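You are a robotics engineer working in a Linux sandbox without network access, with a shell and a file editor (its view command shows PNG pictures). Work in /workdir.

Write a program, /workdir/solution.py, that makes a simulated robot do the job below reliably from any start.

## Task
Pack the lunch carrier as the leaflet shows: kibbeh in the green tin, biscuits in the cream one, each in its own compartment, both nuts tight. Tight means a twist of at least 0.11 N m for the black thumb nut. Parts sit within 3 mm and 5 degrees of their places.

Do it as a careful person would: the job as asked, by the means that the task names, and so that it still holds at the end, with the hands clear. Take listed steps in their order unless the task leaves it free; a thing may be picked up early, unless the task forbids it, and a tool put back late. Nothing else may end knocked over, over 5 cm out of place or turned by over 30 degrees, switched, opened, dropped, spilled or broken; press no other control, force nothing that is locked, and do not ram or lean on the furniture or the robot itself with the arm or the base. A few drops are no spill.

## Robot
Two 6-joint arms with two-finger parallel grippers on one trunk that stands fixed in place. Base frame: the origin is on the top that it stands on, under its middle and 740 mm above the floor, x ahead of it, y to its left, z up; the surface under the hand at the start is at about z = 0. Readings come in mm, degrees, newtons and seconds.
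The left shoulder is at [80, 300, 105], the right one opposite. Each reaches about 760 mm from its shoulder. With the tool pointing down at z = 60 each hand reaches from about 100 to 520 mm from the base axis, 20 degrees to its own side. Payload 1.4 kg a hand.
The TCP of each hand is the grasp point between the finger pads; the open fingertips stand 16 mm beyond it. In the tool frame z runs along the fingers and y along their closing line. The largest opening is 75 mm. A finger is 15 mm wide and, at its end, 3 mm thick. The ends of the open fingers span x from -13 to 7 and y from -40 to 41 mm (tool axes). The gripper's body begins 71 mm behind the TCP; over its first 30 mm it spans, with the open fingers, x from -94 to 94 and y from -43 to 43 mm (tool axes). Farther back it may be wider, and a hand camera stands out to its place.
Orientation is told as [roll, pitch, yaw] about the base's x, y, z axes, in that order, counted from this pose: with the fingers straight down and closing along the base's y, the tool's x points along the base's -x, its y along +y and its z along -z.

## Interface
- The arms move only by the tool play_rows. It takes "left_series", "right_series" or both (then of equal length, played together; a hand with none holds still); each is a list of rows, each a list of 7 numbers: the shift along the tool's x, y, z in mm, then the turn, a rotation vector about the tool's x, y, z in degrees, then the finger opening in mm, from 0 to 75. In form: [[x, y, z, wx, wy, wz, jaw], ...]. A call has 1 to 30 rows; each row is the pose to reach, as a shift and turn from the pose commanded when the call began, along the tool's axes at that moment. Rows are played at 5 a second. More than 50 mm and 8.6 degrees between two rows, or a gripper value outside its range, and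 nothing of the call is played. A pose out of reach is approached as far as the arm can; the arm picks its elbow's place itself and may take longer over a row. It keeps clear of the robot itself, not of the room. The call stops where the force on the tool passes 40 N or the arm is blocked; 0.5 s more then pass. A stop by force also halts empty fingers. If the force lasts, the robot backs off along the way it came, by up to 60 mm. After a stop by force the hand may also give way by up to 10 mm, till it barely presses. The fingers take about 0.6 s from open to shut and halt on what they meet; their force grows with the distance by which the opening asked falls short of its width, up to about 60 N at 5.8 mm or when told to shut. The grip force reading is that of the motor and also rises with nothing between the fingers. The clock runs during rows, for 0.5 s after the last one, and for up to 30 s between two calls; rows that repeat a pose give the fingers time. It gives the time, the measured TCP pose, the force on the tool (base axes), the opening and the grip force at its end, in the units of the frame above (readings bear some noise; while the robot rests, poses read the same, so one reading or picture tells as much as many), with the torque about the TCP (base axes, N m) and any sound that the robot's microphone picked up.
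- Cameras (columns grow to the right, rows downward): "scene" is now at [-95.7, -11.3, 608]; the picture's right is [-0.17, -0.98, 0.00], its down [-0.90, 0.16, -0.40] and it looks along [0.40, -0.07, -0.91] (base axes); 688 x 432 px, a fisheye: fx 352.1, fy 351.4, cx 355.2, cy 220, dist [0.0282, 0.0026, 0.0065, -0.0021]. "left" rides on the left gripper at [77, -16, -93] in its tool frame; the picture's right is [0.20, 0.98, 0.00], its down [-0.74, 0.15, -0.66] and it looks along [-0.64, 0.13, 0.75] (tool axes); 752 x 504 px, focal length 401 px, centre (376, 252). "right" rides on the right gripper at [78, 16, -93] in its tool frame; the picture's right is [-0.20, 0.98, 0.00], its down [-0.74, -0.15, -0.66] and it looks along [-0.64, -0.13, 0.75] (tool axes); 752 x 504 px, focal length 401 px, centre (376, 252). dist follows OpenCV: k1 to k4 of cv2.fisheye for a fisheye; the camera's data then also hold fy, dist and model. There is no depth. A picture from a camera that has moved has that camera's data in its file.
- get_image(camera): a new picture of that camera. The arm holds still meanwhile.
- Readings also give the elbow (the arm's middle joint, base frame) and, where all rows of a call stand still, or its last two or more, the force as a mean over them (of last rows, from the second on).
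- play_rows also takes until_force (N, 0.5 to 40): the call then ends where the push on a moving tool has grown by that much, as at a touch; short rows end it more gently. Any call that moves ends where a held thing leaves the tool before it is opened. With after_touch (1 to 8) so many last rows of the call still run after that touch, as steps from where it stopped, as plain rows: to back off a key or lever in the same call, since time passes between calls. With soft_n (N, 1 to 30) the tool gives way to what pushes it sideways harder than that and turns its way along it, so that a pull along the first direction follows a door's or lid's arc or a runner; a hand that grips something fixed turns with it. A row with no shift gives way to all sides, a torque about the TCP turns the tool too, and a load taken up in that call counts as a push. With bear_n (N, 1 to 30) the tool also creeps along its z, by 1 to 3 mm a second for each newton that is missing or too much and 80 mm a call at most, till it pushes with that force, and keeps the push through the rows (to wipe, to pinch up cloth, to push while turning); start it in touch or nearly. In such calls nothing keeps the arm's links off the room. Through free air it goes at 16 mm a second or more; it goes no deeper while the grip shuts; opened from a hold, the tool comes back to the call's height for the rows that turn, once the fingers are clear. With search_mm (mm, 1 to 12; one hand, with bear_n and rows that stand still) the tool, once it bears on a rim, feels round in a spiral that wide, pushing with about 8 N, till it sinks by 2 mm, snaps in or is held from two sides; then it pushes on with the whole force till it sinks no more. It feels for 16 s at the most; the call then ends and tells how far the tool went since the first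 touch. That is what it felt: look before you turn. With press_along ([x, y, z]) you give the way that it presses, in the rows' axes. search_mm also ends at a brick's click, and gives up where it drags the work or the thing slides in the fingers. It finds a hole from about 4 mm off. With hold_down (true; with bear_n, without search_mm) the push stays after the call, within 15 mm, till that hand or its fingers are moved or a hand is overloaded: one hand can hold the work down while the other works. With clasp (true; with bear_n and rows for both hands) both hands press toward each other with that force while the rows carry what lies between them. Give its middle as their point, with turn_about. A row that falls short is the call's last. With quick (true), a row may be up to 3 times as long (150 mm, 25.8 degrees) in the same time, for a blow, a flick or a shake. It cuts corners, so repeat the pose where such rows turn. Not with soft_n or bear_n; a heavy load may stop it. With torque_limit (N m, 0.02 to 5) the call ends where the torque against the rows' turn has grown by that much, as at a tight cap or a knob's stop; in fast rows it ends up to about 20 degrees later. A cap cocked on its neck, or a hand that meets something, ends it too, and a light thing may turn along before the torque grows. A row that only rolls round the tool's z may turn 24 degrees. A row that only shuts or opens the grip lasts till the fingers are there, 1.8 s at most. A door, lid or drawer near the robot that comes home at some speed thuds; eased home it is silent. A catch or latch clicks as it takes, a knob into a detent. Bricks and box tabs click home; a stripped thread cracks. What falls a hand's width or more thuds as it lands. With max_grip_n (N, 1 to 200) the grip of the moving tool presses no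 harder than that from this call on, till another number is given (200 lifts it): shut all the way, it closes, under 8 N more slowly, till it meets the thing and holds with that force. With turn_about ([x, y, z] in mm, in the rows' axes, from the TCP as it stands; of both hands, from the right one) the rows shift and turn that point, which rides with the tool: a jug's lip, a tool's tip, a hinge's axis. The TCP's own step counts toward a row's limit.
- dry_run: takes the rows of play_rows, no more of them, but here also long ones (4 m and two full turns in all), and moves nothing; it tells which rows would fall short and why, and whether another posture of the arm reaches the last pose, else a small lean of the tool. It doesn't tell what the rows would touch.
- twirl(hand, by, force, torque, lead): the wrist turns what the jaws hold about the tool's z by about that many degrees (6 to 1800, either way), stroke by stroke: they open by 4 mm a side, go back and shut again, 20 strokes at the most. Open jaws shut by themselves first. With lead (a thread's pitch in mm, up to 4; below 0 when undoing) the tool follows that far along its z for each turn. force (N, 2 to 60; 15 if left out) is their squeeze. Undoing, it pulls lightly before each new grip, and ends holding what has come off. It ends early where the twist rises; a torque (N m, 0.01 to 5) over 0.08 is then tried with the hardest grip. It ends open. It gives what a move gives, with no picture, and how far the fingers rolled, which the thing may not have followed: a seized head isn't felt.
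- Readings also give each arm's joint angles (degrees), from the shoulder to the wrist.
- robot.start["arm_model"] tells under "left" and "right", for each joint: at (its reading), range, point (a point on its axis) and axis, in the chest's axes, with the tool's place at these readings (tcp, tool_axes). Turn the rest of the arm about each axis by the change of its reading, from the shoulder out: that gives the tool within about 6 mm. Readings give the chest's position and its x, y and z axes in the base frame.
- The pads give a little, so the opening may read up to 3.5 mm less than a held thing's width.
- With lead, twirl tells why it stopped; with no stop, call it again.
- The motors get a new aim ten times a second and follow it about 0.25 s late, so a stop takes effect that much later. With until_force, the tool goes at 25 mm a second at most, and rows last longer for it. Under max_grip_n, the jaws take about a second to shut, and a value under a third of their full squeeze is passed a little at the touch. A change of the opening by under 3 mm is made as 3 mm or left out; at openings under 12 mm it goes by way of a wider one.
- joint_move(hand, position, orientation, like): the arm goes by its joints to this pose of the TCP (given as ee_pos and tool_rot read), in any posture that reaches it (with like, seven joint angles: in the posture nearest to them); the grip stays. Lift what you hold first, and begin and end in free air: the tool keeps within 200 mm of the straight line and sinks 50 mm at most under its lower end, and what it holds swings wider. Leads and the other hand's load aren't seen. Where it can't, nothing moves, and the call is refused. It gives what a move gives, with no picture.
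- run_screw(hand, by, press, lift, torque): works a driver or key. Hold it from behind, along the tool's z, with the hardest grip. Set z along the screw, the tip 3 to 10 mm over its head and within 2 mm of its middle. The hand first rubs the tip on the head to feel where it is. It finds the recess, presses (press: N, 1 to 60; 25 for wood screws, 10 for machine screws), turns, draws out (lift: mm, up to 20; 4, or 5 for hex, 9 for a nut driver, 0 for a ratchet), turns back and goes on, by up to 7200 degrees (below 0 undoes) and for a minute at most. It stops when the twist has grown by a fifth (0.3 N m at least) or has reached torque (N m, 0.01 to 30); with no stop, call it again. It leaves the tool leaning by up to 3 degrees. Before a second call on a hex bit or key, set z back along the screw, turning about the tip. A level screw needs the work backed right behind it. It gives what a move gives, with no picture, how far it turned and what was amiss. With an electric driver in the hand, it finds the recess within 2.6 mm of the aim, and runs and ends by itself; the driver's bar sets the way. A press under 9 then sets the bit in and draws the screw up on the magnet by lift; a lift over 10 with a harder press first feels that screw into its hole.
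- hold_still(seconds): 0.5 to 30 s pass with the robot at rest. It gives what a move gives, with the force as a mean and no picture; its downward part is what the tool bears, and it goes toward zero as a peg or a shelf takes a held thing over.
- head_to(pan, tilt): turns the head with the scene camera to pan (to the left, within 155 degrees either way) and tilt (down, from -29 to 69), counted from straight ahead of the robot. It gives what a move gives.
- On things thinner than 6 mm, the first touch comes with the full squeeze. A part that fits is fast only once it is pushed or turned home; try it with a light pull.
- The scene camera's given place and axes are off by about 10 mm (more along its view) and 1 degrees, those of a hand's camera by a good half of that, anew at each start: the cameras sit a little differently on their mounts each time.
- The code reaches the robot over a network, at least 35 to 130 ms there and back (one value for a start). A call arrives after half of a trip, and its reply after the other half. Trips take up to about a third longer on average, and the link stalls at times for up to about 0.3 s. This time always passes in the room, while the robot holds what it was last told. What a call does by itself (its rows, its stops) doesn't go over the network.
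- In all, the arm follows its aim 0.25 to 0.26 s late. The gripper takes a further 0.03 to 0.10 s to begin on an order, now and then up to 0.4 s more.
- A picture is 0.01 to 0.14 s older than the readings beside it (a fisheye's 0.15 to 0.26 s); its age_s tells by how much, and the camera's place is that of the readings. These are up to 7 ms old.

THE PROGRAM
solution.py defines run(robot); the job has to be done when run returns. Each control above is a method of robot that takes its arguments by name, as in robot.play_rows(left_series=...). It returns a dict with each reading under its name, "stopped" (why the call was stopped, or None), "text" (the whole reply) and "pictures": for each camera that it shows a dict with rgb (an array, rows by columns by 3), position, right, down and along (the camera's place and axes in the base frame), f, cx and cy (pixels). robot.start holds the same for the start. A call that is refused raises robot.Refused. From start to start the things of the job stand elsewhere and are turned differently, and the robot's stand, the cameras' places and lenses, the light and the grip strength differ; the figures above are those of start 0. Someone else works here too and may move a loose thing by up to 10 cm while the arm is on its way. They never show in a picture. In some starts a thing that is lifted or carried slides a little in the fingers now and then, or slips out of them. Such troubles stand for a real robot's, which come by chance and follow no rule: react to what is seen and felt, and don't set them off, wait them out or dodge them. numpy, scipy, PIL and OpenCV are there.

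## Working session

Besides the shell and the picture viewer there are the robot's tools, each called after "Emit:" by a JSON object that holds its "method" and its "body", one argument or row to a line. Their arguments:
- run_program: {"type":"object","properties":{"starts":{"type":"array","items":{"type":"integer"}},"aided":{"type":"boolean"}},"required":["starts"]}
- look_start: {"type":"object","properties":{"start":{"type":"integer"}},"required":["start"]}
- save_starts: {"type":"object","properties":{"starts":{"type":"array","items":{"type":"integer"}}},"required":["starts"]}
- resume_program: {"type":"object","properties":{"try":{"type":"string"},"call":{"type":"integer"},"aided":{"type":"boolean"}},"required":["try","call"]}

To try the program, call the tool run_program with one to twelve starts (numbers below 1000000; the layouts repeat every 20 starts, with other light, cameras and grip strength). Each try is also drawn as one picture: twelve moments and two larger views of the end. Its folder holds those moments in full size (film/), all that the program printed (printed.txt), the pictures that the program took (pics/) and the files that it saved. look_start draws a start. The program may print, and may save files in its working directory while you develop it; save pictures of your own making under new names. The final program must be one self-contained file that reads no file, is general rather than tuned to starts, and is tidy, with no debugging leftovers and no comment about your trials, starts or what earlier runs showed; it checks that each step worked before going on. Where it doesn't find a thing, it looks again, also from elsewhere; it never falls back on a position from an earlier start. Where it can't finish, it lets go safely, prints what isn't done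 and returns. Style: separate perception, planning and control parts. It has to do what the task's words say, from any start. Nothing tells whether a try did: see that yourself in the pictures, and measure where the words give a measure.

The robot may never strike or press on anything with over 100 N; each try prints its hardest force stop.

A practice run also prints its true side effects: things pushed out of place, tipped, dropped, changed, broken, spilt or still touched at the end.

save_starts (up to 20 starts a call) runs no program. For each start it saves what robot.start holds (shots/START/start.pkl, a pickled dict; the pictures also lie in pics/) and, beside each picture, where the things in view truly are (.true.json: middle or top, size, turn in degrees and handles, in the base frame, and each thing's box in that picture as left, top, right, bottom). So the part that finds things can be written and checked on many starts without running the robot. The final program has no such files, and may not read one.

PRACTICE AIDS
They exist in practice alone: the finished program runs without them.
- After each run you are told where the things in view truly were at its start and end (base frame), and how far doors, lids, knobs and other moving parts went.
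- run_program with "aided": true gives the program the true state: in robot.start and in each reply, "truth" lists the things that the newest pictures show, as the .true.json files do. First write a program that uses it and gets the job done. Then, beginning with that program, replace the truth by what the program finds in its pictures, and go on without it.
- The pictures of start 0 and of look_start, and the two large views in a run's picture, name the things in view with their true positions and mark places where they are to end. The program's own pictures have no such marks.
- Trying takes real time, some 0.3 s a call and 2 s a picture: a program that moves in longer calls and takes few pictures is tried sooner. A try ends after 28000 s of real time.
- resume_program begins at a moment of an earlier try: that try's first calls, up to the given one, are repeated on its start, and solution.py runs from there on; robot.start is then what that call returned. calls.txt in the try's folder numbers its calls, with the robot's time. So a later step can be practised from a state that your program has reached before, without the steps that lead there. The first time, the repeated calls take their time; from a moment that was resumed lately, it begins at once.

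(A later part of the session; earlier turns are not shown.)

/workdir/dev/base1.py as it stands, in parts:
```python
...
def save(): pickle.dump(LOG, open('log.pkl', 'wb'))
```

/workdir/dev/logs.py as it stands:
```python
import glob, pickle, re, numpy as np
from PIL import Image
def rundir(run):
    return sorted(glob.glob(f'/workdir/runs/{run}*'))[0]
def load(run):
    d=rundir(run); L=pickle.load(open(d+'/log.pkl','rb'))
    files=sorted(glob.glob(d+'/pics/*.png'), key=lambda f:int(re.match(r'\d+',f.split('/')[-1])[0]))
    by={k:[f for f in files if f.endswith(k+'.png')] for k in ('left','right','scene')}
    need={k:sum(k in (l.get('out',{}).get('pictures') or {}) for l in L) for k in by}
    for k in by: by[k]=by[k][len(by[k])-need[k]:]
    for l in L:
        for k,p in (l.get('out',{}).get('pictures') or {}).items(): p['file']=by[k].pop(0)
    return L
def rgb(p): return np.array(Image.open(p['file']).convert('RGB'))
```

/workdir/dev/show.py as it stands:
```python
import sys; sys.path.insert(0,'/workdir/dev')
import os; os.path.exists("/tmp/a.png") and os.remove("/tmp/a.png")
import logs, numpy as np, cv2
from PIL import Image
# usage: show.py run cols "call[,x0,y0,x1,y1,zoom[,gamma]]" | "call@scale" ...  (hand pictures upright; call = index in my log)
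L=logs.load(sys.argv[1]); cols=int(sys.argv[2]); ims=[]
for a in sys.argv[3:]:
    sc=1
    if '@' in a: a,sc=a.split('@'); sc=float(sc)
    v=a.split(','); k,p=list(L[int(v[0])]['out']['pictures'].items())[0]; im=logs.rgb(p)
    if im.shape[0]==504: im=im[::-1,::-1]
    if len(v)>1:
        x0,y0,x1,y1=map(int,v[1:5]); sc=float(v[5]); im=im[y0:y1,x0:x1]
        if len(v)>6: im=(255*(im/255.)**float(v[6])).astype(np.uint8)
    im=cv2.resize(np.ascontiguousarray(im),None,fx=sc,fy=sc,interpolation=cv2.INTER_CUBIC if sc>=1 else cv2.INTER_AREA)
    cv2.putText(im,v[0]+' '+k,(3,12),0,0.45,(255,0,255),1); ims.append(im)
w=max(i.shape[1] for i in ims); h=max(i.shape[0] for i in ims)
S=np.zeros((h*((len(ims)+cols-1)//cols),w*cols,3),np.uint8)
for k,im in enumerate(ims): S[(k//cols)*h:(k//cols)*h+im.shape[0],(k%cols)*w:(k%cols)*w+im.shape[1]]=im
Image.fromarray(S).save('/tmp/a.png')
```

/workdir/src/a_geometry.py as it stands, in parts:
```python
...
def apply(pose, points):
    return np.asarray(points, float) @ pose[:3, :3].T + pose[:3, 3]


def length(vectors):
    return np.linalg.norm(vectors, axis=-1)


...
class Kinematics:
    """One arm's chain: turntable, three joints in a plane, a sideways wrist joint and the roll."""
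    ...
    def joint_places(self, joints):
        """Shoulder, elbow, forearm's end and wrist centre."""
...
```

```bash
cd /workdir; cat > /tmp/t.py <<'E'
import sys; sys.path.insert(0,'/workdir/dev'); sys.path.insert(0,'/workdir/src')
from a_geometry import *
import pickle, re, collections
np.set_printoptions(suppress=True, precision=1, linewidth=200)
D=pickle.load(open('runs/027_start7/dry.pkl','rb')); k=Kinematics('right')
print(collections.Counter(re.sub(r'[\d.]+','#',t)[30:] for _,_,t in D).most_common())
def segd(P,a,b):
    a=np.array(a,float); b=np.array(b,float); t=np.clip((P-a)@(b-a)/((b-a)@(b-a)),0,1); return length(P-a-t[:,None]*(b-a))
def box(x0,x1,y,z0,z1): return np.array(list(itertools.product(np.linspace(x0,x1,7),np.linspace(-y,y,3),np.linspace(z0,z1,3))))
parts=dict(cam=np.array([[78,16,-93.]]),body=box(-94,94,43,-101,-71),fing=np.array([[0,20,15],[0,-20,15],[-54,25,-39],[-54,-25,-39.]]),wrist=np.array([[-44,0,-100.],[-44,0,-166]]))
rows=[]
for T,q,t in D:
    J=k.joint_places(q); 
    f=[]
    for n,P in parts.items():
        W=apply(T,P); f+= [segd(W,k.base*[1,1,0],k.base).min(), segd(W,J[0],J[1]).min(), segd(W,[0,0,0],[0,0,600]).min()]
    rows.append(f+[segd(np.linspace(J[1],J[2],8),[0,0,0],[0,0,600]).min(), 'body' in t])
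rows=np.array(rows); bad=rows[:,-1]>0; print(bad.sum())
names=[f'{n}-{o}' for n in parts for o in ('base','upper','mast')]+['fore-mast']
for i,n in enumerate(names): print(n, 'min ok', np.sort(rows[~bad,i])[:5], 'bad below', (rows[bad,i]<np.sort(rows[~bad,i])[0]).sum())
lim=np.sort(rows[~bad,:-1],axis=0)[0]; rest=bad&(rows[:,:-1]>=lim).all(1); print(rest.sum())
for i in np.where(rest)[0][:25]: print(i,D[i][0][:3,3],D[i][1],rows[i,:-1].round(), re.search(r'short by [\d.]+',D[i][2])[0])
import logs
from PIL import Image
L=logs.load('027'); P=[l['out']['pictures']['scene'] for l in L[1:] if 'scene' in (l['out'].get('pictures') or {})]
Image.fromarray(np.hstack([logs.rgb(p) for p in P])).save('/tmp/a.png')
E
python /tmp/t.py
```

```text
[('', 494), ("ow # (row #: the arm would meet the robot's body; short by # mm and # degrees; no clear posture reaches the last pose from here)", 95), ("ow # (row #: the arm would meet the robot's body; short by # mm and # degrees; no clear posture reaches the last pose from here; it does with the tool turned by [#, #, #] degrees about the base axes)", 24), ("ow # (row #: the arm would meet the robot's body; short by # mm and # degrees; no clear posture reaches the last pose from here; it does with the tool turned by [-#, #, -#] degrees about the base axes)", 20), ("ow # (row #: the arm would meet the robot's body; short by # mm and # degrees; no clear posture reaches the last pose from here; it does with the tool turned by [-#, #, #] degrees about the base axes)", 19), ("ow # (row #: the arm would meet the robot's body; short by # mm and # degrees; another posture of the arm reaches the last pose)", 15), ("ow # (row #: the arm would meet the robot's body; short by # mm and # degrees; no clear posture reaches the last pose from here; it does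 with the tool turned by [#, #, -#] degrees about the base axes)", 12), ("ow # (row #: the arm would meet the robot's body; short by # mm and # degrees; no clear posture reaches the last pose from here; it does with the tool turned by [-#, -#, -#] degrees about the base axes)", 6), ('ow # (row #: joint # at its end (# is at the shoulder); short by # mm and # degrees; another posture of the arm reaches the last pose)', 4), ("ow # (row #: the arm would meet the robot's body; short by # mm and # degrees; no clear posture reaches the last pose from here; it does with the tool turned by [#, -#, #] degrees about the base axes)", 3), ("ow # (row #: the arm would meet the robot's body; short by # mm and # degrees; no clear posture reaches the last pose from here; it does with the tool turned by [-#, -#, #] degrees about the base axes)", 2), ('ow # (row #: the arm would meet the other arm; short by # mm and # degrees; no clear posture reaches the last pose from here)', 2), ('ow # (row #: the arm would meet the other arm; short by # mm and # degrees; no clear posture reaches the last pose from here; it does with the tool turned by [#, -#, #] degrees about the base axes)', 1), ('ow # (row #: the arm would meet the other arm; short by # mm and # degrees; no clear posture reaches the last pose from here; it does with the tool turned by [#, -#, -#] degrees about the base axes)', 1), ('ow # (row #: the arm would meet the other arm; short by # mm and # degrees; no clear posture reaches the last pose from here; it does with the tool turned by [#, #, -#] degrees about the base axes)', 1), ('ow # (row #: the arm would meet the other arm; short by # mm and # degrees; no clear posture reaches the last pose from here; it does with the tool turned by [#, #, #] degrees about the base axes)', 1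)]
196
cam-base min ok [62.7 82.  82.2 84.4 92.5] bad below 15
cam-upper min ok [51.5 53.7 62.3 63.9 66.6] bad below 26
cam-mast min ok [30.4 33.8 43.7 45.6 45.7] bad below 3
body-base min ok [25.9 27.2 32.3 43.2 43.7] bad below 13
body-upper min ok [ 1.2  3.4 10.5 19.4 25.2] bad below 1
body-mast min ok [ 7.5 10.4 13.1 13.5 14.1] bad below 9
fing-base min ok [76.8 81.1 82.5 86.6 89.9] bad below 36
fing-upper min ok [61.9 72.  74.9 75.  75.9] bad below 18
fing-mast min ok [17.4 20.8 29.  46.4 46.4] bad below 11
wrist-base min ok [137.  137.3 138.8 141.8 144.7] bad below 53
wrist-upper min ok [120.4 120.4 121.1 122.8 127.6] bad below 52
wrist-mast min ok [46.2 62.  62.1 65.5 68.7] bad below 25
fore-mast min ok [17.8 25.  28.8 30.9 33.1] bad below 13
73
19 [ 140.2 -373.3   56.2] [-62.6 -15.8 137.7  69.4  83.2  24. ] [110.  89. 352.  51.  28. 314.  93.  98. 390. 165. 146. 461. 256.] short by 14.0
20 [ 39.3 -83.8 129.7] [ 97.8  -3.7 106.7  81.   80.  -60.7] [219. 179. 170. 183. 148.  15. 199. 179.  37. 277. 234.  58.  54.] short by 8.0
23 [  48.8 -154.1   57.8] [127.   -3.  133.3  70.7 106.9 -46.5] [155. 126. 181. 115.  95. 102. 125. 124. 124. 185. 165. 147. 140.] short by 64.0
28 [ 137.7 -166.9   45.3] [104.7  -6.  143.2  61.8 118.8 -48.5] [147. 127. 239. 106.  90.  85. 134. 129. 147. 163. 144. 128. 104.] short by 10.0
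37 [ 164.3 -391.    28.6] [-28.3   0.1 132.9  62.6  97.8 -10.7] [ 91.  65. 376.  58.  37. 342. 127. 142. 407. 203. 183. 467. 319.] short by 66.0
48 [ 151.  -225.7   72.9] [  46.   -34.2  139.2   78.7   80.1 -101. ] [169. 155. 364.  86.  69. 181.  91.  72. 219. 137. 121. 247. 256.] short by 7.0
75 [ 149. -394.   52.] [-19.8 -20.8 141.   63.7 102.2 -32.6] [ 95.  79. 388.  64.  51. 360. 113. 118. 403. 164. 144. 414. 275.] short by 93.0
98 [ 186.2 -401.2   66.9] [-39.9 -20.3 133.6  60.2  85.8 -11.7] [ 85.  65. 367.  62.  45. 336. 161. 151. 432. 204. 186. 465. 254.] short by 74.0
105 [ 109.6 -176.4   64.3] [ 47.9 -20.7 136.6  72.7  88.6  72.9] [188. 174. 133. 106.  88. 104. 111. 104. 198. 162. 144. 246. 246.] short by 13.0
113 [ 38.  -71.9  16.4] [ 89.8  -0.3 130.   43.9  82.3   0.8] [143. 123. 163. 124. 104.  15. 230. 235.  30. 261. 234.  65.  82.] short by 43.0
115 [ 213.9 -442.4   64.5] [-75.2 -16.5 141.1  54.3  63.7  79.9] [240. 224. 498. 145. 126. 438. 167. 152. 468. 188. 169. 488. 251.] short by 148.0
141 [ 243.3 -326.9   51.6] [ -5.3 -27.3 141.8  46.2  90.8 -10. ] [ 80.  60. 343.  61.  42. 311. 187. 181. 394. 201. 182. 391. 294.] short by 34.0
181 [ 114.3 -379.9   58. ] [-65.9 -24.4 140.   70.2  91.4  28.8] [ 97.  83. 342.  43.  22. 301.  84.  88. 389. 152. 133. 447. 220.] short by 103.0
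194 [  48.9 -185.6   71.1] [ 89.3 -38.1 141.1  69.8  97.9  54. ] [128. 118. 231.  63.  49. 140. 100.  94. 157. 146. 129. 187. 200.] short by 29.0
198 [ 131.6 -195.8   83.3] [ 47.9 -45.4 141.4  68.8  71.3 -61.5] [ 97.  86. 340.  61.  48. 172. 115. 103. 197. 148. 133. 234. 265.] short by 4.0
222 [ 66.6 -81.9  90.9] [92.6 20.6 97.4 86.7 94.4 -4.5] [211. 118. 127. 182. 101.   9. 209. 187.  38. 305. 241.  52.  49.] short by 22.0
232 [  37.9 -114.4   45.7] [110.   -6.6 130.2  62.1  91.5 -60.9] [177. 159. 172. 144. 127.  59. 166. 164.  79. 216. 196.  95.  89.] short by 41.0
233 [ 116.5 -183.8   69.2] [ 68.1 -27.8 137.3  67.2  83.2 -41.1] [ 94.  79. 303.  59.  48. 128. 117. 109. 165. 171. 153. 188. 199.] short by 12.0
257 [  40.5 -103.5   70.9] [119.3   1.7 122.7  68.3 109.2 -36.4] [173. 136. 160. 138. 105.  46. 179. 168.  61. 239. 214.  92.  98.] short by 57.0
262 [ 184.  -432.3   21.8] [-54.3  -7.4 135.8  49.7  80.8  -4. ] [100.  80. 391.  83.  63. 368. 182. 191. 464. 221. 201. 512. 293.] short by 110.0
271 [ 167.5 -263.2   80.7] [-13.1 -27.7 138.2  74.8  80.1  46.9] [153. 135. 254.  82.  65. 233.  94.  87. 309. 150. 133. 374. 280.] short by 9.0
292 [ 154.7 -255.6   58.1] [ 42.1 -30.9 142.4  67.4  93.4 -27.9] [ 69.  54. 338.  37.  23. 206.  92.  96. 245. 147. 128. 264. 264.] short by 33.0
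298 [ 165.4 -360.3   81. ] [-54.2 -36.9 140.1  70.5  83.9  48.4] [143. 132. 339.  74.  61. 287. 105.  96. 386. 149. 132. 420. 189.] short by 47.0
303 [ 136.6 -360.6   29.2] [-45.4   8.6 132.9  69.7  85.3  -2. ] [ 92.  54. 366.  63.  28. 333.  89. 114. 371. 186. 167. 471. 357.] short by 39.0
313 [ 201.9 -319.4   20.8] [ -5.4 -25.5 147.3  49.   96.7  17.8] [ 75.  60. 290.  26.   8. 260. 142. 156. 370. 170. 150. 383. 293.] short by 8.0
```

View /tmp/a.png

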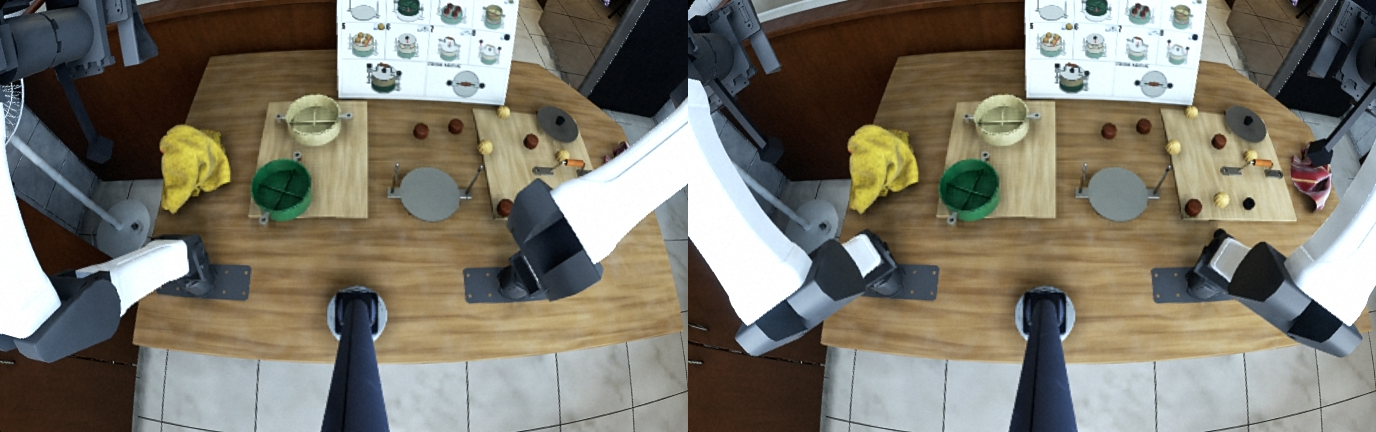

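```bash
cd /workdir; cat > /tmp/t.py <<'E'
import sys; sys.path.insert(0,'/workdir/dev'); sys.path.insert(0,'/workdir/src')
from a_geometry import *
import pickle, re
from scipy.optimize import minimize
np.set_printoptions(suppress=True, precision=1, linewidth=200)
D=pickle.load(open('runs/027_start7/dry.pkl','rb')); k=Kinematics('right')
D=[d for d in D if ('every' in d[2] or 'another posture' in d[2] or 'body' in d[2])]
bad=np.array(['no clear' in d[2] for d in D]); T=np.array([d[0] for d in D]); J=np.array([k.joint_places(d[1]) for d in D])
def segd(P,a,b):
    t=np.clip(((P-a)*(b-a)).sum(-1)/((b-a)**2).sum(-1),0,1); return length(P-a-t[...,None]*(b-a))
far=np.array([min(length(t[:2,3]),length(j[3,:2]))>190 for t,j in zip(T,J)])
def clear(x):
    S=x[:9].reshape(3,3); out=[]
    for s in S:
        W=T[:,:3,:3]@[s[0],0,s[1]]+T[:,:3,3]
        out+= [segd(W,J[:,0],J[:,1])-s[2], segd(W,k.base*[1,1,0],k.base)-s[2]-x[9]]
    return np.min(out,0)
rng=np.random.default_rng(0); best=None
for i in range(12):
    x0=np.array([78,-93,90, 0,-20,90, -44,-120,130, 10.])+rng.normal(0,15,10)
    f=lambda x: np.logaddexp(0,np.where(bad,1,-1)*clear(x)/4)[far].clip(0,4).sum()
    r=minimize(f,x0,method='Powell')
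    if best is None or r.fun<best.fun: best=r
c=clear(best.x); print(best.x,best.fun,far.sum(),bad[far].sum(),'bad with c>0',np.sort(c[far&bad])[-10:],'ok with c<0',np.sort(c[far&~bad])[:10])
near=(c>5)&~far
for name,P in dict(tcp=T[:,:3,3],wr=J[:,3],cam=T[:,:3,:3]@[78,0,-93]+T[:,:3,3]).items(): print(name,'bad',np.sort(length(P[near&bad,:2]))[-8:],'ok',np.sort(length(P[near&~bad,:2]))[:8])
def clear2(x):
    out=[]
    for s in x[:9].reshape(3,3):
        W=T[:,:3,:3]@[s[0],0,s[1]]+T[:,:3,3]; out.append(length(W[:,:2]-[x[9],0])-s[2])
    for t in (0,.25,.5,.75,1): out.append(length((J[:,1]*t+J[:,2]*(1-t))[:,:2]-[x[9],0])-x[10])
    return np.min(out,0)
best=None
for i in range(8):
    x0=np.array([78,-93,60, 0,-20,60, -44,-120,90, 0.,70])+rng.normal(0,15,11)
    r=minimize(lambda x: np.logaddexp(0,np.where(bad,1,-1)*clear2(x)/4)[near].clip(0,4).sum(),x0,method='Powell')
    if best is None or r.fun<best.fun: best=r
c=clear2(best.x); print(best.x,best.fun,near.sum(),bad[near].sum(),'bad with c>0',np.sort(c[near&bad])[-10:],'ok with c<0',np.sort(c[near&~bad])[:10])
E
python /tmp/t.py
```

```text
[-143.3 -205.6   90.6  -22.1  -61.3  113.7   85.3 -119.4   62.     6.5] 30.80455022306086 387 93 bad with c>0 [ -3.6  -3.5  -2.3  -1.7  -1.1  -0.1   2.   10.5  11.4 219.3] ok with c<0 [-25.1  -6.9  -6.7  -2.7  -1.6   0.1   1.5   2.3   2.9   4.4]
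tcp bad [164.2 164.6 165.8 181.  183.3 195.8 201.9 216.4] ok [12.1 57.2 67.8 67.9 69.1 73.1 75.4 78.5]
wr bad [150.1 155.4 159.3 160.1 164.6 175.3 188.3 220.9] ok [46.2 62.  64.5 68.7 69.4 73.8 76.6 76.8]
cam bad [170.4 171.8 175.6 176.3 184.4 190.9 206.8 231. ] ok [33.  35.1 41.8 50.9 53.8 53.9 55.9 56.7]
[ 107.8 -121.7   30.5   28.4  -94.2   69.9  -35.4 -117.7   96.4  -23.9   46.6] 80.82248463996095 300 81 bad with c>0 [26.8 28.5 29.3 32.2 37.7 45.2 50.1 58.3 64.6 81.6] ok with c<0 [-32.6 -32.  -30.4  -8.6  -8.6  -7.8  -7.   -1.8   0.4   0.9]
```

```bash
cd /workdir; cat > /tmp/t.py <<'E'
import pickle, json, numpy as np, collections, cv2
np.set_printoptions(suppress=True, precision=2, linewidth=200)
S={k:collections.defaultdict(list) for k in ('scene','hand')}
def feat(c): c=np.log(np.asarray(c,float)+4); return np.array([c[1], c[0]-c[1], c[1]-c[2]])
for s in range(60):
    st=pickle.load(open(f'shots/{s}/start.pkl','rb'))
    for cam in ('scene','left','right'):
        im=st['pictures'][cam]['rgb']; tr=json.load(open(f'shots/{s}/pics/000_{cam}.true.json'))['things']; d=S['scene' if cam=='scene' else 'hand']
        fr=[t for t in tr if 'frame' in t['name']]
        if cam=='scene':
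            if not fr: continue
            b=fr[0]['box']; cx,cy=(b[0]+b[2])//2,(b[1]+b[3])//2; R=im[max(cy-40,0):cy+120,max(cx-150,0):cx+150].reshape(-1,3).astype(float)
            f=np.log(R+4); ok=(f[:,0]-f[:,2]>.35); ref=feat(np.median(R[ok],0)); d['wood abs'].append(ref)
        else: ref=0
        for t in tr:
            if 'box' not in t or t['box'] is None: continue
            x0,y0,x1,y1=t['box']; w,h=x1-x0,y1-y0; n=t['name']
            if min(x0,y0)<2 or x1>im.shape[1]-2 or y1>im.shape[0]-2 or w<8 or h<8: continue
            k=.25
            P=im[int(y0+h*k):int(y1-h*k)+1,int(x0+w*k):int(x1-w*k)+1].reshape(-1,3); f=feat(np.median(P,0))
            if 'tin' in n and 'board' not in n: n='green' if f[1]<-.3 else 'cream'
            d[n].append(f-ref)
for k,d in S.items():
    print(k)
    for n,v in d.items():
        v=np.array(v); print('  ',n[:16].ljust(16),len(v),*[np.percentile(v[:,i],[3,15,50,85,97]) for i in range(3)])
E
python /tmp/t.py; python dev/show.py 015 3 "36,250,200,500,400,2.5,0.6" "43,250,200,500,400,2.5,0.6" "47,250,200,500,400,2.5,0.6" "56,250,200,500,400,2.5,0.6" "9@0.8" "15@0.8"
```

```text
scene
   wood abs         60 [4.79 4.84 4.9  4.98 5.06] [0.13 0.16 0.19 0.21 0.25] [0.32 0.33 0.36 0.4  0.43]
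   lunch carrier fr 60 [-0.14 -0.03  0.08  0.18  0.24] [-0.25 -0.23 -0.21 -0.2  -0.18] [-0.35 -0.33 -0.31 -0.28 -0.27]
   green            47 [-1.07 -0.93 -0.84 -0.68 -0.5 ] [-1.64 -1.51 -1.33 -1.03 -0.82] [-0.18 -0.01  0.08  0.13  0.16]
   cream            73 [-0.39 -0.11  0.11  0.56  0.68] [-0.2  -0.18 -0.17 -0.15 -0.14] [-0.38 -0.34 -0.05 -0.03 -0.01]
   kibbeh ball      238 [-1.03 -0.95 -0.81 -0.68 -0.52] [0.33 0.37 0.4  0.44 0.46] [-0.04 -0.    0.05  0.1   0.16]
   maamoul biscuit  240 [0.31 0.43 0.53 0.63 0.69] [-0.19 -0.16 -0.13 -0.1  -0.07] [-0.18 -0.12 -0.06  0.02  0.1 ]
   carrier lid      60 [-0.75 -0.55 -0.38 -0.16 -0.09] [-0.19 -0.18 -0.15 -0.13 -0.11] [-0.32 -0.29 -0.24 -0.18 -0.15]
   carrying handle  60 [-0.08  0.06  0.17  0.24  0.37] [-0.18 -0.08 -0.06 -0.05 -0.03] [-0.3  -0.1  -0.08 -0.05 -0.04]
   black thumb nut  107 [-2.47 -2.17 -1.87 -1.62 -1.21] [-0.35 -0.31 -0.24 -0.18 -0.12] [-0.54 -0.49 -0.43 -0.37 -0.32]
   tin board        32 [-0.22 -0.16 -0.02  0.15  0.24] [-0.41 -0.16 -0.1  -0.08 -0.07] [-0.1  -0.09 -0.06 -0.03 -0.01]
   napkin           14 [-1.54 -1.46 -1.27 -1.02 -0.97] [0.41 0.49 0.59 0.64 0.66] [-0.47 -0.45 -0.41 -0.37 -0.36]
   pastry board     14 [0.04 0.07 0.16 0.24 0.28] [-0.11 -0.1  -0.08 -0.06 -0.06] [-0.1  -0.09 -0.08 -0.05 -0.05]
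   yellow t-shirt   6 [0.29 0.3  0.42 0.61 0.64] [-0.21 -0.2  -0.12 -0.11 -0.1 ] [-0.37 -0.36  0.27  0.48  0.49]
hand
   cream            31 [4.   4.28 4.54 4.74 4.89] [-0.09 -0.01  0.03  0.07  0.1 ] [-0.13  0.15  0.36  0.4   0.45]
   maamoul biscuit  39 [5.17 5.23 5.36 5.49 5.52] [0.   0.03 0.07 0.11 0.13] [0.24 0.3  0.37 0.51 0.54]
   carrier lid      43 [3.88 4.37 4.82 5.09 5.46] [-0.07 -0.05  0.01  0.04  0.06] [-0.05  0.02  0.12  0.17  0.21]
   kibbeh ball      19 [3.56 3.66 3.89 4.03 4.06] [0.56 0.59 0.62 0.67 0.73] [0.33 0.39 0.44 0.53 0.61]
   carrying handle  3 [4.93 4.93 4.93 4.93 4.93] [-0.03 -0.01  0.05  0.07  0.08] [0.24 0.24 0.26 0.32 0.33]
   black thumb nut  3 [3.37 3.38 3.4  3.51 3.55] [-0.11 -0.11 -0.11 -0.07 -0.06] [-0.06 -0.06 -0.03 -0.03 -0.03]
```

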